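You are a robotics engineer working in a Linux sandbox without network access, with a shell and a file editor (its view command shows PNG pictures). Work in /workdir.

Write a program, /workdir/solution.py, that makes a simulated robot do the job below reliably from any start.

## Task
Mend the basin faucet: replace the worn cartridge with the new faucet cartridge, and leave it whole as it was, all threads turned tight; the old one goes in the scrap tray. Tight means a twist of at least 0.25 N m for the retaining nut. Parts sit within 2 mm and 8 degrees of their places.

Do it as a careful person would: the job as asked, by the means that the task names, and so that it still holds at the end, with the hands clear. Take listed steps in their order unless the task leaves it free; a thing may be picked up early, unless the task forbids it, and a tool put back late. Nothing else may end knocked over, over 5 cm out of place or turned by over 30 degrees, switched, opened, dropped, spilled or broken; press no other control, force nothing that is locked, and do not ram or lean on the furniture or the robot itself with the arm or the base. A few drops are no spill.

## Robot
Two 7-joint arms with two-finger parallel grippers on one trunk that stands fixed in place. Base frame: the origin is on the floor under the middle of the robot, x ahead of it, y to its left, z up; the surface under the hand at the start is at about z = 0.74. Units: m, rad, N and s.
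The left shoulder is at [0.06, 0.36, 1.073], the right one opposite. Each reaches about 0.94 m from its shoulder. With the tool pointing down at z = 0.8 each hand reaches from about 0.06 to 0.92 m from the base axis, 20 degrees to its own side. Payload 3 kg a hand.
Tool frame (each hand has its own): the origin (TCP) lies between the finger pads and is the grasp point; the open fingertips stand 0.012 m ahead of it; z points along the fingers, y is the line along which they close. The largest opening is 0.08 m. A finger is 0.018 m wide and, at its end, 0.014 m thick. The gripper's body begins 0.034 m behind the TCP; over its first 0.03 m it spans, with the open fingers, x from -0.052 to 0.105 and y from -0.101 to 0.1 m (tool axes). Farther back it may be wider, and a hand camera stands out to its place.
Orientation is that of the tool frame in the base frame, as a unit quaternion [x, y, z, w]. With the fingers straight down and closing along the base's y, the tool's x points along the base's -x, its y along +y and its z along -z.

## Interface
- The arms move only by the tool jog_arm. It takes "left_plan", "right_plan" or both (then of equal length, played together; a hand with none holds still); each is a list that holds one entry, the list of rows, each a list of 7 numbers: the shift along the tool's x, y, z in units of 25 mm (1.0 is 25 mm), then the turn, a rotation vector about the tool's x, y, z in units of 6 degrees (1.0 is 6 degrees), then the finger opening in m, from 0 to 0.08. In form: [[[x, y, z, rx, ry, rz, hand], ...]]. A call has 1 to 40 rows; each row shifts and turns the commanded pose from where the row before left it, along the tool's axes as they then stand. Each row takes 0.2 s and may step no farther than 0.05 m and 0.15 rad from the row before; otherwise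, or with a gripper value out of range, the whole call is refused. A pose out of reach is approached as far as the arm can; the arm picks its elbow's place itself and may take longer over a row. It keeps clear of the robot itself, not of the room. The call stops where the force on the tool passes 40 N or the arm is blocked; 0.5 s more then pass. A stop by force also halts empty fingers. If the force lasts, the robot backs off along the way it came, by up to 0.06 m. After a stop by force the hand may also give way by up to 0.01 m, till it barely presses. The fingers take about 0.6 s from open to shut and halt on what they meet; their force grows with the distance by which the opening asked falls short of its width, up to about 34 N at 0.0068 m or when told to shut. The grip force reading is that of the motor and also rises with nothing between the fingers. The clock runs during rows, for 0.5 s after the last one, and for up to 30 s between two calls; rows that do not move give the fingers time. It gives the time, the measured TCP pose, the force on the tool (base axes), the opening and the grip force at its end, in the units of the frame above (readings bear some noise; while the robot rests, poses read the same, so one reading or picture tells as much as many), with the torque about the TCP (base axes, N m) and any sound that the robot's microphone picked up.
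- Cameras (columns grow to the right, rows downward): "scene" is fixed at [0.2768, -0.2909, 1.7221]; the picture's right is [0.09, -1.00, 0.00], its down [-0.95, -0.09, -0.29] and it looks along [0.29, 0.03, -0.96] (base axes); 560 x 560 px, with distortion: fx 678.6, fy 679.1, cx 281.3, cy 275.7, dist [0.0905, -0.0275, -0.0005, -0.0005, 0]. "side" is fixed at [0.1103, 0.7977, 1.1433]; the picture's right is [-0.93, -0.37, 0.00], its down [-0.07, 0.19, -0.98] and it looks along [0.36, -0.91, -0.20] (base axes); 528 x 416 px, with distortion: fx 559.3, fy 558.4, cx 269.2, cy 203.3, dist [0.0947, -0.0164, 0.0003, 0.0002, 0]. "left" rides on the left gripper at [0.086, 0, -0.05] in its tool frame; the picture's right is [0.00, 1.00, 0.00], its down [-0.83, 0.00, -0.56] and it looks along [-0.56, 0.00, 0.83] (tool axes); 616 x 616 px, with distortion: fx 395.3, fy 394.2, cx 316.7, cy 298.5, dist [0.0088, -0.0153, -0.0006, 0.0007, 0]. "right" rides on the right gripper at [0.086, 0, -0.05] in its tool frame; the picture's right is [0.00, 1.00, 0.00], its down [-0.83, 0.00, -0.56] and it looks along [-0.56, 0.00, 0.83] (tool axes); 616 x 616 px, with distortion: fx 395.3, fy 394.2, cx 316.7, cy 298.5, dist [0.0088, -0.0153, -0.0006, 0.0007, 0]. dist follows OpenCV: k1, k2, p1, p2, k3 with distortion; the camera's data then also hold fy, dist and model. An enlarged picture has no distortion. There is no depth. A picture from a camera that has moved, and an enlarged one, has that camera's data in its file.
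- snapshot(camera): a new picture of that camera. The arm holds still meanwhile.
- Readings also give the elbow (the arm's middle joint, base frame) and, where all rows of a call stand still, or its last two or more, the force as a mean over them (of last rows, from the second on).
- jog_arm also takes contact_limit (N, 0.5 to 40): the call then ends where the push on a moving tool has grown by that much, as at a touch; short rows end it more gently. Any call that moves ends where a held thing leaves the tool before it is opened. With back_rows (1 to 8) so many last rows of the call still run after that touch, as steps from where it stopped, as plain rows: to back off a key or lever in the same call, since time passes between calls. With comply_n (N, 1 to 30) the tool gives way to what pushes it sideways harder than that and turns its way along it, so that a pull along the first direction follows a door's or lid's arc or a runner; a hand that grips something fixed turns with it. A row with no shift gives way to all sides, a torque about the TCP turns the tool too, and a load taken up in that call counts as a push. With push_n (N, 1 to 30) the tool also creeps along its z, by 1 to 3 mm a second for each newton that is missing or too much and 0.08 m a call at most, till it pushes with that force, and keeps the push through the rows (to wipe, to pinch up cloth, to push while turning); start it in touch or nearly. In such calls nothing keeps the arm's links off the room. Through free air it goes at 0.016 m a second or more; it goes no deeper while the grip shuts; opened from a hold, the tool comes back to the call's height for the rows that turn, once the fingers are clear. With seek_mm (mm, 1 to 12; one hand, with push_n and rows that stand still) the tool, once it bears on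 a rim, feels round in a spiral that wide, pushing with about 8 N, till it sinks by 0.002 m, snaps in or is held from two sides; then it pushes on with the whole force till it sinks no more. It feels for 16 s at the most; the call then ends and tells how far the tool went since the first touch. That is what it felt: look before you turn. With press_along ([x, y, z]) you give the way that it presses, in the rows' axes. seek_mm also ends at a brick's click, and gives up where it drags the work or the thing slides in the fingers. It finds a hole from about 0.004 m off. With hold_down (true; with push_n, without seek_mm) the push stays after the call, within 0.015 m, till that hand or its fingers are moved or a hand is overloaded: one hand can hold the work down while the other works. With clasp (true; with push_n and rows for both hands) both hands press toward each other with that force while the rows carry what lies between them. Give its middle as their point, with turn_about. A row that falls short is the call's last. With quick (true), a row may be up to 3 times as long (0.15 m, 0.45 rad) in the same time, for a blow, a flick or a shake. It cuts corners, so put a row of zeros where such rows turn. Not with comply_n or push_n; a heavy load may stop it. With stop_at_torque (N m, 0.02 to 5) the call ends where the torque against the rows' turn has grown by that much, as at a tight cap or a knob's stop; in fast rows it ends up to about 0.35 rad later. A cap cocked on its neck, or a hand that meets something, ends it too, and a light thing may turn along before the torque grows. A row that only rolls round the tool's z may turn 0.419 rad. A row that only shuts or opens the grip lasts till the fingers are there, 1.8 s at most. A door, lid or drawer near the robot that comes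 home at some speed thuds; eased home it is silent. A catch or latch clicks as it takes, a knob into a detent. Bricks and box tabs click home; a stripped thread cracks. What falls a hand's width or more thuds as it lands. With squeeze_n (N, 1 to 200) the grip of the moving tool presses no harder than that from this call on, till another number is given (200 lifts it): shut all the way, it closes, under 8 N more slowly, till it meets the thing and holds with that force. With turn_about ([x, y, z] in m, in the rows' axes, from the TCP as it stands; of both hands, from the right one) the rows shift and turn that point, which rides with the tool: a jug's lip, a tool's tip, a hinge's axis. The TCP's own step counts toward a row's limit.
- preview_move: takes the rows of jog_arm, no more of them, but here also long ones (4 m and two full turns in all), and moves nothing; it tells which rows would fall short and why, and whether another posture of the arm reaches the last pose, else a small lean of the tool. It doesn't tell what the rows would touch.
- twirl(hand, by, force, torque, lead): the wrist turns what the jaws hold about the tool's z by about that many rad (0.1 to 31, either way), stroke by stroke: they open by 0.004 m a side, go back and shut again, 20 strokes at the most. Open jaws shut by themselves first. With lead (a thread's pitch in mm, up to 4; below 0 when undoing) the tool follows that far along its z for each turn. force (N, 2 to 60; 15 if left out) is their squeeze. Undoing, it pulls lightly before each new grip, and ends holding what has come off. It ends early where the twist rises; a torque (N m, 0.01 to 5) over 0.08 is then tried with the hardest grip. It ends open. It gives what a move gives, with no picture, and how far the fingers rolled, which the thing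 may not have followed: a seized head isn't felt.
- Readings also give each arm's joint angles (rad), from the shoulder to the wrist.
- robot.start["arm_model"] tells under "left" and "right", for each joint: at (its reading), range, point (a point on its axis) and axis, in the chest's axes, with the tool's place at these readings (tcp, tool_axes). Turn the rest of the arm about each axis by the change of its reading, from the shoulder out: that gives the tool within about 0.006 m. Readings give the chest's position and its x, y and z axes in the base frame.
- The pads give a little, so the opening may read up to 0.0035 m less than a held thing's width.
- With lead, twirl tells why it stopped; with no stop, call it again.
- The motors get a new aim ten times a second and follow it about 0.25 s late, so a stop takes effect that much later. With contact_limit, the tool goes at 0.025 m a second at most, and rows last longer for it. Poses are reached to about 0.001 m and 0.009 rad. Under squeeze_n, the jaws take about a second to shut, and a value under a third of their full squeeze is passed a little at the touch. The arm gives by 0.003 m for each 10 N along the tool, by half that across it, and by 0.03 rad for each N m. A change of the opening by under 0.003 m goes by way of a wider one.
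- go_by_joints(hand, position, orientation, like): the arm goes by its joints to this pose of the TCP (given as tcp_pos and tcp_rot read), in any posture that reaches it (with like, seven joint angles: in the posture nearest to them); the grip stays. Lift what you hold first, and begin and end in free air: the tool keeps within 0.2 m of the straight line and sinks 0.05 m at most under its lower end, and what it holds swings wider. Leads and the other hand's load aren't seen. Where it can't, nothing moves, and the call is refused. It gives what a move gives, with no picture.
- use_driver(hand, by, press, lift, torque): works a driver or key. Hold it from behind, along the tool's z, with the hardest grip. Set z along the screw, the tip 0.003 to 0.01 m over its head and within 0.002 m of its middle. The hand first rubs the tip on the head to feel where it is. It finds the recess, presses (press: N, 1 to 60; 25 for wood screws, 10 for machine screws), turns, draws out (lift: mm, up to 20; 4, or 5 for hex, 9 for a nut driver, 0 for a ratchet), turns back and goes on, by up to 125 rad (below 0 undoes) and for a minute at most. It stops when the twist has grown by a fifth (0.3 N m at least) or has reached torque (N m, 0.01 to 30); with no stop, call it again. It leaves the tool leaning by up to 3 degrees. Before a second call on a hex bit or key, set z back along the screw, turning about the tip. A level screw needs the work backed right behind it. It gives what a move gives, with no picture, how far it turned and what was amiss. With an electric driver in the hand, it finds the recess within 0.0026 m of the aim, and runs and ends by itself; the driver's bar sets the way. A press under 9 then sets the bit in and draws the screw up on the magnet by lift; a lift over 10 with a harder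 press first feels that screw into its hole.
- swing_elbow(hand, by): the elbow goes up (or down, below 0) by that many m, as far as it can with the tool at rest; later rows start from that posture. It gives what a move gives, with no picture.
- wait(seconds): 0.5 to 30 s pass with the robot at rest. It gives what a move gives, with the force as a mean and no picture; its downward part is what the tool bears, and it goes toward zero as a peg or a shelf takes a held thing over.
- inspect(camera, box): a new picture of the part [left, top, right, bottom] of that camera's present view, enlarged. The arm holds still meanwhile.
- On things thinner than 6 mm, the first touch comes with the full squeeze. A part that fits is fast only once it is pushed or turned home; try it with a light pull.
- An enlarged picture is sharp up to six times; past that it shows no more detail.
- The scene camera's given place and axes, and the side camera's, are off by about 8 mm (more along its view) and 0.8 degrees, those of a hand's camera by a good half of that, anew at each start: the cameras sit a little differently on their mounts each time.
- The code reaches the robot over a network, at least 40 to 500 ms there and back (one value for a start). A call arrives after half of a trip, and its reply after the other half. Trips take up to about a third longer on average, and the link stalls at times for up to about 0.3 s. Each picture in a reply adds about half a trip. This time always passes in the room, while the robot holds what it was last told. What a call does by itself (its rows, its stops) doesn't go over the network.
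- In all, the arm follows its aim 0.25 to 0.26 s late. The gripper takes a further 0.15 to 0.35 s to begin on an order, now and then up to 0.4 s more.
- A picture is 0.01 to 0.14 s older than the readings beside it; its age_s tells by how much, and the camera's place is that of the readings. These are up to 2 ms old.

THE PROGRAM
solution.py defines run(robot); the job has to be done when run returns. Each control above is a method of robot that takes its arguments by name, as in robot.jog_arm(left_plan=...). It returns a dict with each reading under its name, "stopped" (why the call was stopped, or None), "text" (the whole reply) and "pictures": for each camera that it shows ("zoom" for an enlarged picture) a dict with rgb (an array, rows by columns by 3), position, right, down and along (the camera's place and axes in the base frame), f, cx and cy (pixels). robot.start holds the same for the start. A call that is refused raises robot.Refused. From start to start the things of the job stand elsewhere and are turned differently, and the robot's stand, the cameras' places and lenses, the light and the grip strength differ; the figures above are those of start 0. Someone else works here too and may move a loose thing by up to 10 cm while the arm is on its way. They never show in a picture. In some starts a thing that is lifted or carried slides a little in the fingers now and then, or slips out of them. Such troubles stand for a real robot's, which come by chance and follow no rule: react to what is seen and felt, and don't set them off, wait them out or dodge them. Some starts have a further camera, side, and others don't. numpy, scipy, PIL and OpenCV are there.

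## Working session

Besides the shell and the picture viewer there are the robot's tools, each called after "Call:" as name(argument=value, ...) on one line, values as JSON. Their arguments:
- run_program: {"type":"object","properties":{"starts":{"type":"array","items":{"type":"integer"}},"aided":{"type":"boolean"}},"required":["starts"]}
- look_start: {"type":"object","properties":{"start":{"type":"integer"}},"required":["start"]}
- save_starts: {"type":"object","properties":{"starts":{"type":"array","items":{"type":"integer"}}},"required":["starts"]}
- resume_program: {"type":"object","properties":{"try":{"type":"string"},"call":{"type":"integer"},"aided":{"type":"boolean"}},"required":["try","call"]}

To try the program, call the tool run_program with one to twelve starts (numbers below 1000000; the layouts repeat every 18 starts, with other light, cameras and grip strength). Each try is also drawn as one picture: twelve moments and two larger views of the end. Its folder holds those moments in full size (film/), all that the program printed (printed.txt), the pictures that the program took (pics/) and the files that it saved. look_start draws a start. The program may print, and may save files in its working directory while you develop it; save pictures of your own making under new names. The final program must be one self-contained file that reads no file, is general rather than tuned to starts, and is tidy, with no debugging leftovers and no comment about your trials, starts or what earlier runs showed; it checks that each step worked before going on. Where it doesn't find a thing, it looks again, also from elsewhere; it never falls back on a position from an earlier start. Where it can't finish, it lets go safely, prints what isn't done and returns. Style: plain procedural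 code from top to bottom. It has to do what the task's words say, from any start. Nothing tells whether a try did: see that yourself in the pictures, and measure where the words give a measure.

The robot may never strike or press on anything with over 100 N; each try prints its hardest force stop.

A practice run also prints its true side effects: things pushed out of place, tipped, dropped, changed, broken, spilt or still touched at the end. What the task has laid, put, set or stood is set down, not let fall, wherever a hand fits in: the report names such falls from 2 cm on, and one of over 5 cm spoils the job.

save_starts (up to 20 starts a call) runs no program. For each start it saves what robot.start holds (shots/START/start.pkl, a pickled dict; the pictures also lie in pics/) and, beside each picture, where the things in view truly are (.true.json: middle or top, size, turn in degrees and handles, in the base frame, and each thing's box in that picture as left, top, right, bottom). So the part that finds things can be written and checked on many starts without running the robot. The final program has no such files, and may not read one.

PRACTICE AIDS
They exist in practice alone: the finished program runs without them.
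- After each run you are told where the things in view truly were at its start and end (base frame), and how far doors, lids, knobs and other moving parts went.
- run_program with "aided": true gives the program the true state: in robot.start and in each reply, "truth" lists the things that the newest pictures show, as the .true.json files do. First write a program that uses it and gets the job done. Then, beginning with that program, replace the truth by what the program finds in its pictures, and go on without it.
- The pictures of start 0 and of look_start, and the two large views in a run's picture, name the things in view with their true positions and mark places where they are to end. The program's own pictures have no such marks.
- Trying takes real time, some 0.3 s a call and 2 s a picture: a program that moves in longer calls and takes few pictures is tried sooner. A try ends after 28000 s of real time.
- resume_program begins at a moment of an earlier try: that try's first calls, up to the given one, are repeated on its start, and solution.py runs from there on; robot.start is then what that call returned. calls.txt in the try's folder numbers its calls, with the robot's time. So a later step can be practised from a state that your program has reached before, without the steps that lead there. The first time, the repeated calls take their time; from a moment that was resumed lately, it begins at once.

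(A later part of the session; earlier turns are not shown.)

```bash
cd /workdir; for s in 2 5; do echo "== $s"; cut -c1-150 runs/026_start$s/log.txt | grep -v "bring DONE\|check_place True\|heard: pop"; done
```

```text
== 2
  33.2 #19 measure_faucet [ 0.6401 -0.32    0.8887] 0.24
  50.6 #27 find scrap tray at [ -36.2 -190.     0. ] y-87 t0 ERR [0.5 0.2 0.5] y-179.9 truetilt 0
  55.6 #31 find new cartridge at [ 175.4 -137.4    0. ] y-48 t0 ERR [ 0.1 -0.2 -0. ] y0.0 truetilt 0
  70.7 #36 choose_set_down [0.072 0.096 0.012] yaw 75 pitch 0
  90.2 #41 measure_held True lever at [71.  95.2 26. ] y75 t1 ERR [-0.5 -0.5 -0.3] y0.5 truetilt 0 inhand [0.1 0.3 3.6]
 116.3 #53 find lever at [70.1 95.6  0. ] y74 t0 ERR [-0.2  0.3 -0.3] y0.3 truetilt 0
 197.2 #91 choose_set_down [0.152 0.071 0.018] yaw 35 pitch 0
 215.5 #94 measure_held True nut at [152.3  71.6  18.7] y-14 t0 ERR [ 0.1 -0.3  0.7] y-21.2 truetilt 0 inhand [ 0.4 -0.2 17.1]
 225.3 #101 find nut at [152.2  72.    0. ] y-161 t0 ERR [ 0.2  0.3 -0. ] y-167.8 truetilt 0
 233.0 #105 find scrap tray at [ -36.3 -189.9    0. ] y-87 t0 ERR [0.6 0.1 0.5] y-179.9 truetilt 0
 246.9 #110 choose_set_down [-0.036 -0.19   0.067] yaw -5 pitch 0
 258.6 #112 measure_held True worn cartridge at [ -37.5 -190.    49.9] y-5 t1 ERR [ 1.3  0.3 -0.1] y0.5 truetilt 0 inhand [-1.  -0.  62.4]
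 270.8 #120 find worn cartridge at [ -36.4 -190.3    4. ] y-4 t0 ERR [ 0.2 -0.4 -0. ] y0.8 truetilt 0
 277.0 #124 find new cartridge at [ 175.5 -137.5    0. ] y-48 t0 ERR [ 0.1 -0.2 -0. ] y-0.0 truetilt 0
 277.0 #124 choose_grip yaw -48 pitch 0
 307.8 #133 measure_held True new cartridge at [  0.2   0.4 111.4] y0 t1 ERR [-0.6 -0.4  0.4] y0.3 truetilt 0 inhand [ 0.1 -0.1 62. ]
 315.9 #135 lower_to new cartridge at [-0.2  0.1 71.1] y0 t0 ERR [ -0.2  -0.1 -39.9] y0.3 truetilt 0
 315.9 #135 lower_into_place True
 321.2 #140 find_on_faucet True new cartridge at [-0.3 -0.2 70.1] y0 t0 ERR [-0.1  0.2  0.1] y0.2 truetilt 0
 325.0 #144 find nut at [152.3  72.5   0. ] y-104 t0 ERR [ 0.1 -0.1 -0. ] y-110.4 truetilt 0
 325.0 #144 choose_grip yaw 35 pitch 0
 334.1 #147 check_place False nut at [152.3  72.5   0. ] y-104 t0 ERR [-49.9 -69.1  -0. ] y-112.4 truetilt 0
 334.1 #147 take_loose FAILED
 342.4 #153 find nut at [101.1   4.1   0. ] y-160 t0 ERR [ 1.  -0.6 -0. ] y-169.1 truetilt 0
 342.4 #153 choose_grip yaw 5 pitch 0
 353.7 #158 take_loose FAILED
 356.9 #162 find nut at [101.1   4.2   0. ] y178 t0 ERR [ 1.  -0.6 -0. ] y168.8 truetilt 0
 356.9 #162 choose_grip yaw -25 pitch 0
 369.0 #167 take_loose FAILED
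 372.4 #171 find nut at [101.3   4.    0. ] y-104 t0 ERR [ 0.8 -0.5 -0. ] y-112.3 truetilt 0
 372.4 #171 choose_grip yaw 5 pitch 0
 382.0 #175 FORCE stopped in row 3 (right hand): the force on the tool passed its limit at 40 N (t
 383.6 #176 take_loose FAILED
 386.8 #180 find nut at [101.5   4.1   0. ] y-104 t0 ERR [ 0.6 -0.6 -0. ] y-112.5 truetilt 0
 386.8 #180 choose_grip yaw -25 pitch 0
 398.9 #185 take_loose FAILED
 402.4 #189 find nut at [101.3   4.2   0. ] y-103 t0 ERR [ 0.9 -0.7 -0. ] y-112.2 truetilt 0
 402.4 #189 choose_grip yaw 35 pitch 0
 415.0 #194 take_loose FAILED
 418.4 #198 find nut at [101.    4.2   0. ] y177 t0 ERR [ 1.2 -0.6 -0. ] y168.5 truetilt 0
 418.4 #198 choose_grip yaw 5 pitch 0
 429.3 #203 take_loose FAILED
 432.5 #207 find nut at [101.2   4.    0. ] y178 t0 ERR [ 0.9 -0.4 -0. ] y168.9 truetilt 0
 432.5 #207 choose_grip yaw -25 pitch 0
 441.8 #211 FORCE stopped in row 4 (right hand): the force on the tool passed its limit at 40 N (t
 443.4 #212 take_loose FAILED
 446.8 #216 find nut at [101.1   4.3   0. ] y177 t0 ERR [ 1.1 -0.8 -0. ] y168.7 truetilt 0
 446.8 #216 choose_grip yaw 35 pitch 0
 458.6 #221 take_loose FAILED
 462.0 #225 find nut at [101.4   4.1   0. ] y-160 t0 ERR [ 0.7 -0.5 -0. ] y-169.3 truetilt 0
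 462.0 #225 choose_grip yaw 15 pitch 23
 471.2 #227 ELBOW [0.2659, -0.4182, 1.321]
 472.7 #229 ELBOW [0.2639, -0.4143, 1.3217]
 474.3 #230 ELBOW [0.2739, -0.4191, 1.3173]
 475.9 #231 take_loose FAILED
 481.2 #236 find nut at [101.    4.1   0. ] y-160 t0 ERR [ 1.1 -0.6 -0. ] y-169.1 truetilt 0
 481.2 #236 !! bring GiveUp('the nut could not be brought to its place')
 488.8 #238 END
== 5
  36.9 #20 measure_faucet [ 0.5898 -0.3203  0.8884] -0.09
  55.4 #28 find scrap tray at [   9.5 -188.4    0. ] y-57 t0 ERR [0.6 0.2 0.2] y-0.6 truetilt 0
  60.5 #32 find new cartridge at [ 162.7 -223.6    0. ] y-43 t0 ERR [ 0.4 -0.3 -0.3] y-0.4 truetilt 0
  77.2 #37 choose_set_down [0.08  0.096 0.012] yaw 76 pitch 0
  96.8 #42 measure_held True lever at [78.9 96.2 25.6] y76 t0 ERR [ 0.2  0.6 -1. ] y0.1 truetilt 0 inhand [-0.1  0.1  5.5]
 123.3 #54 find lever at [80.2 96.3 -0.4] y77 t0 ERR [-0.6  0.4 -1. ] y-0.5 truetilt 0
 209.3 #93 choose_set_down [ 0.12  -0.088  0.018] yaw -54 pitch 0
 217.0 #94 travel BUMP
 225.1 #100 find_on_faucet False nut at [-0.9  0.1 90.9] y0 t0 ERR [ 226.7 -177.4   90.6] y75.9 truetilt 180
 239.0 #108 find nut at [ 225.3 -177.4    0. ] y-103 t0 ERR [ 0.8  0.5 -0.3] y-26.9 truetilt 180
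 245.8 #112 find scrap tray at [   9.7 -188.6    0. ] y-57 t0 ERR [0.4 0.3 0.2] y-0.7 truetilt 0
 260.4 #117 choose_set_down [ 0.01  -0.189  0.067] yaw -4 pitch 0
 272.0 #119 measure_held True worn cartridge at [   9.4 -188.    47.5] y-3 t1 ERR [ 1.2 -0.1 -0.8] y0.7 truetilt 0 inhand [-1.1 -0.3 64.5]
 284.7 #127 find worn cartridge at [  11.2 -188.2    4. ] y-4 t0 ERR [ 0.4  0.1 -0.3] y-0.4 truetilt 0
 294.3 #131 find new cartridge at [ 163.1 -224.1    0. ] y-43 t0 ERR [-0.   0.1 -0.3] y-0.4 truetilt 0
 294.3 #131 choose_grip yaw -43 pitch 0
 330.4 #141 measure_held True new cartridge at [  1.    1.3 109.3] y-0 t1 ERR [ 0.3 -0.5 -1. ] y-0.3 truetilt 0 inhand [-0.   0.1 63.8]
 340.1 #144 lower_to new cartridge at [-0.4  0.2 69.6] y-0 t0
 340.1 #144 lower_into_place True
 345.8 #149 find_on_faucet True new cartridge at [-0.3  0.  69.5] y0 t0 ERR [-0.4 -0.3 -0.8] y-0.1 truetilt 0
 350.4 #153 find nut at [ 225.1 -177.     0. ] y-153 t0 ERR [ 0.9  0.1 -0.3] y-76.8 truetilt 180
 350.4 #153 choose_grip yaw 6 pitch 0
 389.4 #164 measure_held True nut at [  0.9   0.  136.4] y-109 t0 ERR [-0.1 -0.3 -0.9] y-77.2 truetilt 180 inhand [-0.5  0.2 16.9]
 396.5 #166 lower_to nut at [ -0.5   0.8 108.2] y-109 t0 ERR [  1.3  -1.  -29.1] y-76.7 truetilt 180
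 400.9 #169 lower_to nut at [ -0.2   0.5 107.7] y-109 t0
 405.1 #172 lower_to nut at [  0.1   0.3 107.9] y-109 t0
 410.1 #176 measure_held True nut at [  0.5   1.1 137.4] y-109 t0 ERR [ 0.2  0.6 -0.9] y-77.3 truetilt 180 inhand [-0.6 -0.2 17. ]
 417.3 #178 lower_to nut at [ -0.4   0.  107.5] y-109 t0 ERR [  1.1   1.7 -30.8] y-77.3 truetilt 180
 421.7 #181 lower_to nut at [  0.4  -0.5 107.7] y-109 t0
 428.6 #186 lower_to nut at [ -1.4   0.3 107.7] y-109 t0
 433.8 #190 measure_held True nut at [  0.8   0.8 136. ] y-109 t0 ERR [-0.  -0.  -1.3] y-77.3 truetilt 180 inhand [-0.3  0.  17.1]
 440.5 #192 lower_to nut at [ -0.7   0.2 107.4] y-109 t0 ERR [  1.5   0.6 -29.9] y-77.3 truetilt 180
 444.7 #195 lower_to nut at [  0.7   1.6 108.8] y-109 t0
 451.4 #200 lower_to nut at [ -0.8  -1.2 107.9] y-109 t0
 452.9 #201 lower_into_place False
 454.2 #202 choose_set_down [ 0.12  -0.088  0.017] yaw -54 pitch 0
 472.7 #205 measure_held True nut at [121.1 -86.6  18.1] y147 t0 ERR [-0.2 -0.5 -0.2] y-77.6 truetilt 180 inhand [-0.9 -0.4 16.6]
 483.2 #212 find nut at [119.5 -86.4   0. ] y-122 t0 ERR [ 0.5 -0.7 -0.3] y12.5 truetilt 180
 483.2 #212 choose_grip yaw -54 pitch 0
 516.5 #223 measure_held True nut at [  0.5  -0.2 137.3] y-19 t1 ERR [ 0.2 -0.1 -1. ] y12.3 truetilt 180 inhand [ 0.3  0.1 18.2]
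 523.4 #225 lower_to nut at [ -0.5   0.7 107.6] y-19 t0 ERR [  1.2  -0.9 -30.7] y12.3 truetilt 180
 527.9 #228 lower_to nut at [  0.4  -0.7 107.5] y-19 t0
 532.5 #231 lower_to nut at [  0.7  -0.2 107.7] y-18 t0
 537.8 #235 measure_held True nut at [  0.3  -0.3 137.6] y-19 t0 ERR [ 0.5  0.  -0.7] y12.3 truetilt 180 inhand [ 0.2 -0.  18.2]
 544.5 #237 lower_to nut at [ -0.9   0.6 107.5] y-19 t0 ERR [  1.7  -0.8 -30.8] y12.3 truetilt 180
 549.1 #240 lower_to nut at [  0.3  -1.4 107.6] y-19 t0
 553.6 #243 lower_to nut at [ -0.4   0.2 107.5] y-18 t0
 558.7 #247 measure_held True nut at [  1.2   0.7 138.1] y-19 t0 ERR [-0.4  0.1 -1.2] y12.2 truetilt 179 inhand [ 0.3  0.3 18.1]
 565.5 #249 lower_to nut at [ -0.1   0.1 107.4] y-19 t0 ERR [  0.9   0.6 -31.9] y12.2 truetilt 179
 570.1 #252 lower_to nut at [  0.8   0.4 107.9] y-18 t0
 574.5 #255 lower_to nut at [ -1.4  -2.  107.4] y-19 t0
 576.0 #256 lower_into_place False
 577.2 #257 choose_set_down [ 0.12  -0.087  0.018] yaw -54 pitch 0
 595.4 #260 measure_held True nut at [121.3 -87.6  18.4] y-122 t0 ERR [-0.4 -0.5 -0.9] y12.8 truetilt 180 inhand [ 0.4 -0.2 17.7]
 605.9 #267 find nut at [120.6 -86.7   0. ] y-120 t0
 605.9 #267 choose_grip yaw -54 pitch 0
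 637.0 #277 measure_held True nut at [  0.5   0.6 137.8] y-16 t1 ERR [ 0.3  0.1 -0.5] y10.4 truetilt 180 inhand [-1.4  0.3 18. ]
 644.0 #279 lower_to nut at [ -0.1   0.5 107.7] y-16 t0 ERR [  0.8   0.3 -30.6] y10.4 truetilt 180
 648.5 #282 lower_to nut at [  0.9  -0.5 107.9] y-16 t0
 653.1 #285 lower_to nut at [  0.2   0.6 107.7] y-16 t0
 658.1 #289 measure_held True nut at [ -0.    1.3 137. ] y-15 t0 ERR [-0.2  0.5 -1.3] y10.8 truetilt 179 inhand [-1.5  0.2 18.6]
 665.1 #291 lower_to nut at [ -0.7  -0.5 107.2] y-15 t0 ERR [  0.5   2.3 -31.1] y10.8 truetilt 179
 669.5 #294 lower_to nut at [  0.7  -0.7 107.1] y-16 t0
 674.1 #297 lower_to nut at [ -0.7  -0.  107.2] y-15 t0
 679.3 #301 measure_held True nut at [  0.3  -0.5 139. ] y-15 t0 ERR [ 0.4  0.3 -1.3] y10.6 truetilt 179 inhand [-1.4  0.2 18.2]
 686.4 #303 lower_to nut at [  1.    0.1 107.5] y-15 t0 ERR [ -0.3  -0.3 -32.8] y10.6 truetilt 179
 690.9 #306 lower_to nut at [  0.2   0.5 107.9] y-16 t0
 695.5 #309 lower_to nut at [ -0.9  -1.3 107.6] y-15 t0
 697.1 #310 lower_into_place False
 698.3 #311 choose_set_down [ 0.121 -0.089  0.018] yaw -54 pitch 0
 716.9 #314 measure_held True nut at [121.5 -87.5  20. ] y-119 t1 ERR [ 0.4 -0.5 -0.3] y10.5 truetilt 180 inhand [-1.3 -0.  17.4]
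 727.6 #321 find nut at [120.4 -87.2   0. ] y-180 t0 ERR [ 0.5 -0.9 -0.3] y-49.8 truetilt 180
 727.6 #321 choose_grip yaw -54 pitch 0
 750.1 #330 !! travel Slipped()
 750.1 #330 !! lower_into_place Slipped()
 756.5 #336 find nut at [ 91.8 -67.    0. ] y-131 t0 ERR [ 1.  -0.1 -0.3] y-26.5 truetilt 180
 756.5 #336 choose_grip yaw -34 pitch 0
 770.9 #341 take_loose FAILED
 774.2 #345 find nut at [ 91.9 -67.    0. ] y-156 t0 ERR [ 1.  -0.1 -0.3] y-51.4 truetilt 180
 774.2 #345 choose_grip yaw -64 pitch 0
 788.9 #350 take_loose FAILED
 792.8 #354 find nut at [ 91.9 -67.    0. ] y-146 t0 ERR [ 1.  -0.1 -0.3] y-41.6 truetilt 180
 792.8 #354 choose_grip yaw -34 pitch 0
 807.1 #359 take_loose FAILED
 810.2 #363 find nut at [ 91.9 -66.8   0. ] y-135 t0 ERR [ 1.  -0.3 -0.3] y-29.9 truetilt 180
 810.2 #363 choose_grip yaw -64 pitch 0
 841.5 #373 measure_held True nut at [ -0.7   1.  135.5] y-21 t0 ERR [ 0.5  0.8 -0.8] y-26.5 truetilt 180 inhand [ 0.1 -0.1 23.3]
 849.4 #376 lower_to nut at [  0.3   0.4 107.5] y-21 t0
 853.6 #379 lower_to nut at [ -0.1  -0.  107.6] y-21 t0
 858.0 #382 lower_to nut at [  0.4   0.1 107.4] y-21 t0
 863.1 #386 measure_held True nut at [  0.6  -0.2 137.1] y-21 t0 ERR [ 0.2 -0.1 -1.2] y-27.0 truetilt 179 inhand [ 0.   0.3 23.3]
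 870.3 #388 lower_to nut at [  0.2  -1.4 107.3] y-21 t0 ERR [  0.6   1.1 -31. ] y-27.0 truetilt 179
 874.6 #391 lower_to nut at [  0.8  -0.5 107.3] y-21 t0
 878.9 #394 lower_to nut at [ -0.3   0.4 107.3] y-21 t0
 883.9 #398 measure_held True nut at [ -0.8   0.7 132.2] y-21 t1 ERR [-0.5  0.  -1.1] y-26.0 truetilt 179 inhand [ 0.   0.3 27.8]
 890.1 #400 lower_to nut at [ -0.2   0.4 107.3] y-21 t0 ERR [ -1.1   0.3 -26. ] y-26.0 truetilt 179
 894.6 #403 lower_to nut at [  1.2   1.  108.1] y-21 t0
 899.3 #406 lower_to nut at [ -1.1  -2.1 107.2] y-21 t0
 900.8 #407 lower_into_place False
 902.1 #408 choose_set_down [ 0.12  -0.088  0.028] yaw -54 pitch 0
 920.5 #411 measure_held True nut at [120.7 -86.3  18.4] y-125 t1 ERR [ 0.2 -0.7 -0.9] y-26.1 truetilt 180 inhand [-0.5  0.  27.3]
 931.1 #418 find nut at [120.4 -86.9   0. ] y-120 t0 ERR [ 0.5 -1.2 -0.3] y-21.0 truetilt 180
 931.1 #418 choose_grip yaw -64 pitch 0
 964.0 #428 measure_held True nut at [ -0.1  -1.1 137.9] y-6 t0 ERR [-0.2  0.8 -1.4] y-20.2 truetilt 180 inhand [ 1.7  0.3 18.8]
 971.0 #430 lower_to nut at [  0.7   0.2 107.8] y-6 t0 ERR [ -1.   -0.5 -31.5] y-20.4 truetilt 180
 975.6 #433 lower_to nut at [ -0.8  -0.5 107.8] y-6 t0
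 980.0 #436 lower_to nut at [  1.2   0.2 107.6] y-6 t0
 985.0 #440 measure_held True nut at [ -0.7   1.4 138. ] y-6 t0 ERR [ 0.5  0.4 -1.3] y-20.2 truetilt 179 inhand [ 1.7  0.  18.6]
 992.0 #442 lower_to nut at [ -0.6   0.9 107.9] y-6 t0 ERR [  0.4   0.9 -31.4] y-20.2 truetilt 179
 996.3 #445 lower_to nut at [  0.5  -1.2 108.3] y-6 t0
1000.9 #448 lower_to nut at [ -0.2   0.7 108.1] y-7 t0
1006.0 #452 measure_held True nut at [ -0.4  -0.4 137.4] y-6 t0 ERR [ 0.2  0.2 -0.9] y-20.4 truetilt 180 inhand [ 1.5  0.1 19. ]
1014.9 #456 lower_to nut at [  0.7  -1.1 107.7] y-6 t0
1019.4 #459 lower_to nut at [  1.1   1.1 108.5] y-6 t0
1023.8 #462 lower_to nut at [ -1.   -0.1 107.6] y-7 t0
1025.4 #463 lower_into_place False
1026.6 #464 choose_set_down [ 0.119 -0.087  0.019] yaw -54 pitch 0
1043.4 #467 measure_held True nut at [119.8 -87.1  46.7] y-110 t1 ERR [ 0.1 -1.  -0.6] y-20.0 truetilt 180 inhand [ 1.   0.  18.8]
1055.6 #474 find nut at [119.7 -87.5   0. ] y-124 t0 ERR [ 0.2 -0.6 -0.3] y-34.0 truetilt 180
1055.6 #474 choose_grip yaw -64 pitch 0
1088.1 #484 measure_held True nut at [  0.6  -0.1 137.8] y-10 t1 ERR [ 0.2 -0.2 -0.5] y-34.2 truetilt 180 inhand [ 1.8  0.  17.8]
1095.2 #486 lower_to nut at [  1.1   0.2 107.5] y-10 t0 ERR [ -0.3  -0.5 -30.8] y-34.2 truetilt 180
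1099.3 #489 lower_to nut at [ -0.8   0.1 107.2] y-10 t0
1103.9 #492 lower_to nut at [  0.8   0.4 107.4] y-10 t0
1109.1 #496 measure_held True nut at [ -0.7  -1.1 136. ] y-10 t0 ERR [-0.5 -0.2 -1.3] y-33.8 truetilt 180 inhand [ 1.6  0.2 17.8]
1116.0 #498 lower_to nut at [  0.7  -1.4 107.5] y-10 t0 ERR [ -1.9   0.1 -29.8] y-33.8 truetilt 180
1120.2 #501 lower_to nut at [  1.4  -0.6 107.5] y-10 t0
1125.9 #505 lower_to nut at [ -0.8   0.4 107.4] y-10 t0
1131.0 #509 measure_held True nut at [ -0.4   0.9 137.2] y-10 t0 ERR [ 0.1 -0.1 -1.1] y-34.1 truetilt 179 inhand [ 1.6 -0.5 17.5]
1138.1 #511 lower_to nut at [ -0.4  -0.  108.1] y-10 t0 ERR [  0.1   0.8 -30.2] y-34.1 truetilt 179
1142.3 #514 lower_to nut at [  0.8   1.7 109. ] y-10 t0
1146.8 #517 lower_to nut at [ -2.1  -0.7 107.6] y-10 t0
1148.3 #518 lower_into_place False
1149.5 #519 choose_set_down [ 0.119 -0.087  0.018] yaw -54 pitch 0
1166.7 #522 measure_held True nut at [119.4 -87.2  48.2] y-114 t0 ERR [ 0.5 -0.9 -0.1] y-33.7 truetilt 180 inhand [ 1.2 -0.1 16.9]
1179.2 #529 find nut at [118.5 -86.4   0. ] y-154 t0
1179.2 #529 !! bring GiveUp('the nut could not be brought to its place')
1187.1 #531 END
```

```bash
cd /workdir && wc dev/p/* && cat dev/p/a_head.py dev/p/b_cam.py dev/p/c_move.py
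```

```text
  113   557  4684 dev/p/a_head.py
  150   880  7250 dev/p/b_cam.py
  149   769  6502 dev/p/c_move.py
  118   674  6062 dev/p/d_map.py
  119   641  5661 dev/p/e_faucet.py
  329  1992 15954 dev/p/f_find.py
  247  1388 11056 dev/p/g_handle.py
  199   835  7329 dev/p/h_job.py
 1424  7736 64498 total
"""Replaces the cartridge of a basin faucet with one hand, guided by that hand's camera."""
from contextlib import suppress
from types import SimpleNamespace

import cv2
import numpy as np
from scipy.optimize import least_squares
from scipy.spatial.transform import Rotation

UP = np.array([0.0, 0.0, 1.0])
FINGERTIP = 0.012
WRIST_RANGE = 1.9
ELBOW_ROOM = 0.035
DOT_GAP, DOT_RADIUS = 0.006, 0.00238
DOT_NOISE = np.array([0.2, 0.2, 0.05, 0.05, 0.014, 0.014, 0.04]) / 1000
HUB_HEIGHT = 0.0247
LEVER_SEAT, NUT_SEAT, CARTRIDGE_SEAT = 0.124, 0.087, 0.070
PLATE, TRAY_FLOOR = (0.041, 0.073, 0.018), 0.004
CAMERA_PLACE = np.array([0.086, 0.0, -0.05])
LIKENESS = 0.6
THREAD_PITCH, THREAD_LENGTH = 0.0015, 0.0045
STROKE, TIGHT = np.radians(100), 0.5
FINGER_ROOM, SQUEEZE = 0.022, 0.008
PITCHES = np.arange(-8, 6) / 10
NUDGES = np.array([(0, 0), (0, 0), (1, 0), (-1, 0), (0, 0.8), (0, -0.8), (0, 0), (1.8, 0), (-1.8, 0)]) / 1000
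CELL, MAP_SIZE = 0.004, 280


class GiveUp(Exception):
    """The job cannot go on."""


class Slipped(Exception):
    """The part has left the fingers."""


# ---------------------------------------------------------------- shapes
# A thing is a list of convex solids. Its origin is the middle of its foot, x points to its front, z up.

def turned_solid(*profile):
    """A round solid through the (radius, height) pairs."""
    angles = np.linspace(0, 2 * np.pi, 32, endpoint=False)
    return np.array([[r * np.cos(a), r * np.sin(a), z] for r, z in profile for a in angles])


def drum(radius, bottom, top, bevel=0.0):
    return turned_solid((radius - bevel, bottom), (radius, bottom + bevel), (radius, top - bevel), (radius - bevel, top))


def block(xs, ys, zs, rise=0.0):
    return np.array([[x, y, z + rise * (x == xs[1])] for x in xs for y in ys for z in zs])


def thing(name, solids, **more):
    return SimpleNamespace(name=name, solids=solids, position=None, axes=np.eye(3), **more)


def make_things(job):
    job.faucet = thing("faucet", [
        block((-0.041, 0.041), (-0.073, 0.073), (0, 0.018)), block((-0.012, 0.012), (-0.091, 0.091), (0, 0.006)),
        drum(0.026, 0, 0.084), drum(0.0215, 0.084, 0.093),
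        block((0.02, 0.114), (-0.012, 0.012), (0.045, 0.069), 0.012)])
    job.tray = thing("scrap tray", [
        block((-0.075, 0.075), (-0.06, 0.06), (0, 0.004)),
        *[block((-0.075, 0.075), (0.056 * side, 0.06 * side), (0, 0.035)) for side in (-1, 1)],
        *[block((0.071 * side, 0.075 * side), (-0.06, 0.06), (0, 0.035)) for side in (-1, 1)]],
        colour="red", coloured=[block((-0.075, 0.075), (-0.06, 0.06), (0, 0.035))], pale=[],
        hold=0, middle=0.02, radius=0.07)
    job.lever = thing("lever", [
        turned_solid((0.021, 0), (0.021, 0.016), (0.012, HUB_HEIGHT)),
        block((0.012, 0.082), (-0.0105, 0.0105), (0.017, 0.022), 0.0095)],
        dots=[turned_solid((DOT_RADIUS, HUB_HEIGHT)) + [0, side * DOT_GAP / 2, 0] for side in (-1, 1)],
        seat=LEVER_SEAT, slack=0.004, hold=0.005, spare=0.01, width=0.042, radius=0.021, middle=0.008)
    ring = [drum(0.027, 0, 0.024, 0.0005)]
    job.nut = thing("nut", ring, colour="brass", coloured=ring, pale=[],
                    seat=NUT_SEAT, slack=0.0066, hold=0.018, spare=0.004, width=0.054, radius=0.027, middle=0.012)
    body = [drum(0.0175, 0, 0.038, 0.0008), drum(0.012, 0.036, 0.05, 0.0008),
            block((0.015, 0.0205), (-0.003, 0.003), (0.016, 0.036))]
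    stem = [block((-0.0045, 0.0045), (-0.0045, 0.0045), (0.05, 0.066))]
    job.old, job.new = [thing(name, body + stem, colour=colour, coloured=coloured, pale=pale, seat=CARTRIDGE_SEAT,
                              slack=0.003, hold=0.063, spare=0.003, width=0.009, radius=0.0175, middle=0.024)
                        for name, colour, coloured, pale in (("worn cartridge", "brown", body + stem, []),
                                                            ("new cartridge", "blue", body, stem))]
    job.parts = [job.lever, job.nut, job.old, job.new]


def placed(solids, position, axes):
    return [position + solid @ axes.T for solid in solids]


def heading(yaw):
    return np.array([np.cos(yaw), np.sin(yaw), 0.0])


def yaw_of(direction):
    return np.arctan2(direction[1], direction[0])


def wrap(angle):
    return (angle + np.pi) % (2 * np.pi) - np.pi


def turned(rotation_vector):
    return Rotation.from_rotvec(rotation_vector).as_matrix()


def turn_between(axes, other_axes):
    return Rotation.from_matrix(axes.T @ other_axes).as_rotvec()


def downward(yaw, pitch=0.0):
    """Tool axes: fingers down, the camera looking toward yaw. Pitch above 0 leans the fingers that way."""
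    return Rotation.from_euler("ZY", [yaw, np.pi - pitch]).as_matrix()


# ---------------------------------------------------------------- pictures

def as_view(picture):
    """A picture as an ideal pinhole view."""
    f, cx, cy = picture["f"], picture["cx"], picture["cy"]
    rgb = np.ascontiguousarray(picture["rgb"])
    if "dist" in picture:
        lens = np.array([[f, 0, cx], [0, picture.get("fy", f), cy], [0, 0, 1.0]])
        ideal = np.array([[f, 0, cx], [0, f, cy], [0, 0, 1.0]])
        rgb = cv2.undistort(rgb, lens, np.array(picture["dist"], float), None, ideal)
    axes = np.array([picture["right"], picture["down"], picture["along"]], float)
    return SimpleNamespace(rgb=rgb, f=f, centre=np.array([cx, cy], float), axes=axes,
                           position=np.array(picture["position"], float))


def corrected(view, mount):
    """The view with its camera shifted and turned on its mount."""
    result = SimpleNamespace(**vars(view))
    result.position = view.position + mount[:3] @ view.axes
    result.axes = turned(mount[3:]) @ view.axes
    return result


def project(view, points):
    local = (np.asarray(points) - view.position) @ view.axes.T
    return view.centre + view.f * local[..., :2] / np.maximum(local[..., 2:], 1e-3)


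def at_height(view, pixels, z):
    """Where the rays through the pixels meet the level z."""
    flat = (np.asarray(pixels, float) - view.centre) / view.f
    rays = flat @ view.axes[:2] + view.axes[2]
    return view.position + rays * (z - view.position[2]) / np.minimum(rays[..., 2:], -0.02)


def scale_at(view, point):
    """Pixels to the metre at that point."""
    return view.f / max((point - view.position) @ view.axes[2], 0.02)


def dot_pairs(view, scale):
    """The marks of each red and blue dot that show side by side, clearest first."""
    logs = np.log(view.rgb.astype(np.float32) + 12)
    radius = DOT_RADIUS * scale
    size = 2 * int(radius) + 3
    found = []
    for tint in (logs[..., 0] - logs[..., 1], logs[..., 2] - (logs[..., 0] + logs[..., 1]) / 2):
        blob = cv2.GaussianBlur(tint, (0, 0), 0.55 * radius) - cv2.GaussianBlur(tint, (0, 0), 1.6 * radius)
        rows, columns = np.nonzero((blob == cv2.dilate(blob, np.ones((size, size)))) & (blob > 0.04))
        found.append((tint, np.c_[columns, rows][np.argsort(-blob[rows, columns])[:300]]))
    (red, reds), (blue, blues) = found
    gaps = np.linalg.norm(reds[:, None] - blues[None], axis=2) / (DOT_GAP * scale)
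    ring = np.exp(1j * np.linspace(0, 2 * np.pi, 24, endpoint=False))
    pairs = []
    for i, j in zip(*np.nonzero((gaps > 0.45) & (gaps < 1.6))):
        one, other = complex(*reds[i]), complex(*blues[j])
        options = []
        for squash in (0.85, 0.5):
            around = (one + other) / 2 + (other - one) * (1.3 * ring.real + squash * 1j * ring.imag)
            grounds = [sample(tint, np.c_[around.real, around.imag]) for tint in (red, blue)]
            contrast = min(red[reds[i][1], reds[i][0]] - np.percentile(grounds[0], 90),
                           blue[blues[j][1], blues[j][0]] - np.percentile(grounds[1], 90))
            options.append((contrast - np.std(grounds, axis=1).sum(), *np.median(grounds, axis=1)))
        clearness, red_ground, blue_ground = max(options)
        if clearness > 0.08 and in_picture(view, np.array([reds[i], blues[j]])).all():
            pairs.append((clearness, dot_marks(blob_shape(red - red_ground, reds[i], radius),
                                               blob_shape(blue - blue_ground, blues[j], radius))))
    return [marks for _, marks in sorted(pairs, key=lambda pair: -pair[0])]


def dot_marks(red, blue):
    """Seven lengths in pixels: the middle of two dots, the way from blue to red, their flattening and their size."""
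    spread = (red[1] + blue[1]) / 2
    root = np.sqrt(max(np.linalg.det(spread), 1e-9))
    (wide, skew), (_, high) = 2 * (spread + root * np.eye(2)) / np.sqrt(np.trace(spread) + 2 * root)
    return np.r_[(red[0] + blue[0]) / 2, red[0] - blue[0], (wide - high) / 2, skew, (wide + high) / 2]


def dot_pixels(marks):
    return marks[:2] + [[0.5], [-0.5]] * marks[2:4]


def sample(image, pixels):
    pixels = np.asarray(pixels, np.float32)
    flat = pixels.reshape(-1, 1, 2)
    values = [cv2.remap(image, flat[i:i + 30000], None, cv2.INTER_LINEAR, borderMode=cv2.BORDER_REPLICATE)
              for i in range(0, len(flat), 30000)]
    return np.concatenate(values).reshape(pixels.shape[:-1] + image.shape[2:])


def blob_shape(tint, pixel, radius):
    """The middle of the blob at that pixel, and its spread."""
    offsets = lattice(*[np.linspace(-1.5, 1.5, 61) * radius] * 2, [0])[:, :2]
    offsets = offsets[np.linalg.norm(offsets, axis=1) <= 1.5 * radius]
    middle = np.array(pixel, float)
    for _ in range(4):
        values = sample(tint, middle + offsets)
        weights = np.clip(values / max(np.percentile(values, 92), 1e-3), 0.3, 0.7) - 0.3 + 1e-9
        middle = middle + weights @ offsets / weights.sum()
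    return middle, np.cov(offsets.T, aweights=weights)


def look(job, point=None, reach=0.06):
    """A view through the working hand's camera; with a point, an enlarged one of what lies round it."""
    view = corrected(as_view(job.robot.snapshot(camera=job.hand)["pictures"][job.hand]), job.mount)
    if point is not None:
        view = corrected(enlarge(job, job.hand, view, point, reach), job.mount)
    half = reading(job, "grip_width") / 2
    fingers = [block((-x, x), (side * (half + inner), side * (half + outer)), zs) for side in (-1, 1)
               for x, inner, outer, zs in ((0.0105, 0, 0.017, (-0.034, 0.0135)), (0.016, 0.005, 0.045, (-0.05, -0.008)))]
    view.hidden = shadow(view, placed(fingers, *tool_pose(job)))
    return view


def shadow(view, solids):
    """The pixels that the solids cover."""
    mask = np.zeros(view.rgb.shape[:2], np.uint8)
    for solid in solids:
        cv2.fillConvexPoly(mask, cv2.convexHull(np.int32(np.clip(project(view, solid), -20000, 20000))), 1)
    return cv2.dilate(mask, np.ones((5, 5)))


def enlarge(job, camera, view, point, reach):
    size = np.array(view.rgb.shape[1::-1])
    half = int(np.clip(reach * scale_at(view, point), 45, size.min() // 2))
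    u, v = np.clip(project(view, point), half, size - half).astype(int).tolist()
    return as_view(job.robot.inspect(camera=camera, box=[u - half, v - half, u + half, v + half])["pictures"]["zoom"])


def tints(view):
    """Redness and blueness of each pixel, whatever its brightness."""
    logs = np.log(cv2.GaussianBlur(view.rgb.astype(np.float32), (0, 0), 0.8) + 6)
    return logs[..., [0, 2]] - logs[..., [1]]


def shade(job, view, colour):
    """How surely each pixel has that colour, from 0 to 1."""
    red, blue = np.moveaxis(tints(view) - job.table_tint, 2, 0)
    excess = {"table": [(0.11 - np.hypot(red, blue)) * 3],
              "red": [red - 0.52, blue + 0.16],
              "blue": [blue - 0.6 * red - 0.24],
              "brass": [-blue - 0.3, red + 0.05, 0.62 - red],
              "brown": [(red - 0.13) * 2, (0.115 - 0.25 * red - blue) * 3, (blue + 0.15 + 0.3 * red) * 2]}[colour]
    return np.float32(np.clip(0.5 + np.min(excess, axis=0) / 0.24, 0, 1))


def in_picture(view, pixels):
    return ((pixels > 2) & (pixels < np.array(view.rgb.shape[1::-1]) - 3)).all(-1)


# ---------------------------------------------------------------- moving

def reading(job, name):
    return np.array(job.last[job.hand + "_" + name])


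def tool_pose(job):
    return reading(job, "tcp_pos"), Rotation.from_quat(reading(job, "tcp_rot")).as_matrix()


def use_hand(job, hand):
    job.hand = hand
    job.aim, job.aim_axes = tool_pose(job)
    job.opening = float(np.clip(reading(job, "grip_width"), 0, 0.08))


def rows_between(start, start_axes, end, end_axes, opening, step, turn_step):
    """Rows along a straight line, eased in and out."""
    turn = turn_between(start_axes, end_axes)
    count = max(1, int(np.ceil(max(np.linalg.norm(end - start) / step, np.linalg.norm(turn) / turn_step))))
    shares = np.ones(count)
    if np.linalg.norm(end - start) > 0.012 and step > 0.006:
        shares = np.r_[0.4, np.ones(max(count - 1, 1)), 0.5, 0.15]
    rows, axes = [], start_axes
    for share in shares / shares.sum():
        rows.append([*(axes.T @ (end - start) * share / 0.025), *(turn * share / np.radians(6)), opening])
        axes = axes @ turned(turn * share)
    return rows


def roll_rows(angle, step, opening):
    count = max(1, int(np.ceil(abs(angle) / step)))
    return [[0, 0, 0, 0, 0, angle / count / np.radians(6), opening]] * count


def jog(job, rows, **options):
    """Plays rows and keeps track of the commanded pose; tells why they were stopped, or None."""
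    for first in range(0, len(rows), 40):
        batch = [[float(value) for value in row] for row in rows[first:first + 40]]
        job.last = job.robot.jog_arm(**{job.hand + "_plan": [batch]}, **options)
        for row in batch:
            job.aim = job.aim + job.aim_axes @ np.array(row[:3]) * 0.025
            job.aim_axes = job.aim_axes @ turned(np.array(row[3:6]) * np.radians(6))
        position, axes = tool_pose(job)
        turn = turn_between(job.aim_axes, axes)
        astray = np.linalg.norm(position - job.aim) > 0.003 or np.linalg.norm(turn) > 0.025
        trust = 1 if job.last["stopped"] or astray else 0.3
        job.aim, job.aim_axes = job.aim + trust * (position - job.aim), job.aim_axes @ turned(trust * turn)
        if job.held and reading(job, "grip_width") < job.opening + 0.0015:
            raise Slipped
        if job.last["stopped"]:
            return job.last["stopped"]
    return None


def move(job, *poses, step=0.035, turn_step=0.14, **options):
    """Straight lines through the poses, each (position, axes)."""
    rows, start, start_axes = [], job.aim, job.aim_axes
    for end, end_axes in poses:
        rows += rows_between(start, start_axes, end, end_axes, job.opening, step, turn_step)
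        start, start_axes = end, end_axes
    return jog(job, rows, **options)


def shift(job, by, **options):
    return move(job, (job.aim + by, job.aim_axes), **options)


def settle(job, position, axes):
    """Goes to a pose near by, and again while the hand is found off it."""
    for _ in range(3):
        move(job, (position, axes), step=0.005)
        now, now_axes = tool_pose(job)
        if np.linalg.norm((position - now)[:2]) < 0.0012 and np.linalg.norm(turn_between(now_axes, axes)) < 0.015:
            break


def set_fingers(job, opening):
    job.opening = opening
    jog(job, [[0, 0, 0, 0, 0, 0, opening]])
    return float(reading(job, "grip_width"))


def lower_to(job, z, force=4.0, step=0.003):
    """Goes straight down until something is touched or z is reached; tells whether it touched."""
    return bool(shift(job, UP * (z - job.aim[2]), step=step, contact_limit=force))


def shoulder(job, hand):
    start = job.robot.start
    return start["chest position"] + np.array(start["arm_model"][hand]["point"][1]) @ start["chest axes"]


def arm_at(job, angles):
    """How far the elbow stands out beyond the shoulder at these joint angles, and the tool's Jacobian."""
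    model = job.robot.start["arm_model"][job.hand]
    rotation, offset, points, axes = np.eye(3), np.zeros(3), [], []
    for point, axis, change in zip(model["point"], model["axis"], angles - model["at"]):
        points.append(rotation @ point + offset)
        axes.append(rotation @ axis)
        turn = turned(axes[-1] * change)
        rotation, offset = turn @ rotation, turn @ (offset - points[-1]) + points[-1]
    levers = np.cross(axes, rotation @ model["tcp"] + offset - points)
    chest = np.array(job.robot.start["chest axes"])
    return (points[3][1] - points[0][1]) * np.sign(points[0][1]), np.hstack([levers @ chest, axes @ chest]).T


def elbow_swing(job, angles, poses):
    """How far the elbow will stand out at the most on the way through the poses."""
    start, start_axes, most = job.aim, job.aim_axes, arm_at(job, angles)[0]
    for end, end_axes in poses:
        change = np.r_[end - start, start_axes @ turn_between(start_axes, end_axes)]
        count = 1 + int(np.linalg.norm(change[:3]) / 0.025 + np.linalg.norm(change[3:]) / 0.25)
        for _ in range(count):
            angles = angles + np.linalg.pinv(arm_at(job, angles)[1], 0.01) @ change / count
        most = max(most, arm_at(job, angles)[0])
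        start, start_axes = end, end_axes
    return most


def keep_elbow_in(job, poses):
    """In free air: shifts the elbow so that on the coming way it keeps off what stands beside the robot."""
    now = reading(job, "joint angles")
    best = elbow_swing(job, now, poses), now
    if best[0] <= ELBOW_ROOM:
        return
    for side in (-1, 1):
        angles = now
        for _ in range(7):
            idle = np.linalg.svd(arm_at(job, angles)[1])[2][-1]
            angles = angles + 0.12 * side * np.sign(idle[0]) * idle
            swing = max(elbow_swing(job, angles, poses), ELBOW_ROOM - 0.012)
            if swing < best[0] - 0.002:
                best = swing, angles
    if best[1] is not now:
        job.last = job.robot.go_by_joints(hand=job.hand, position=job.aim.tolist(), like=best[1].tolist(),
                                          orientation=Rotation.from_matrix(job.aim_axes).as_quat().tolist())
        job.aim, job.aim_axes = tool_pose(job)


def fly(job, *poses):
    """A move through free air. With a part in hand it is slow and ends at a touch; tells whether it got through."""
    keep_elbow_in(job, [*poses, (poses[-1][0] - 0.04 * UP, poses[-1][1])])
    stopped = move(job, *poses, step=0.015, contact_limit=8) if job.held else move(job, *poses)
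    if stopped and not job.held:
        raise GiveUp("the arm was stopped on its way: " + stopped)
    return not stopped
```

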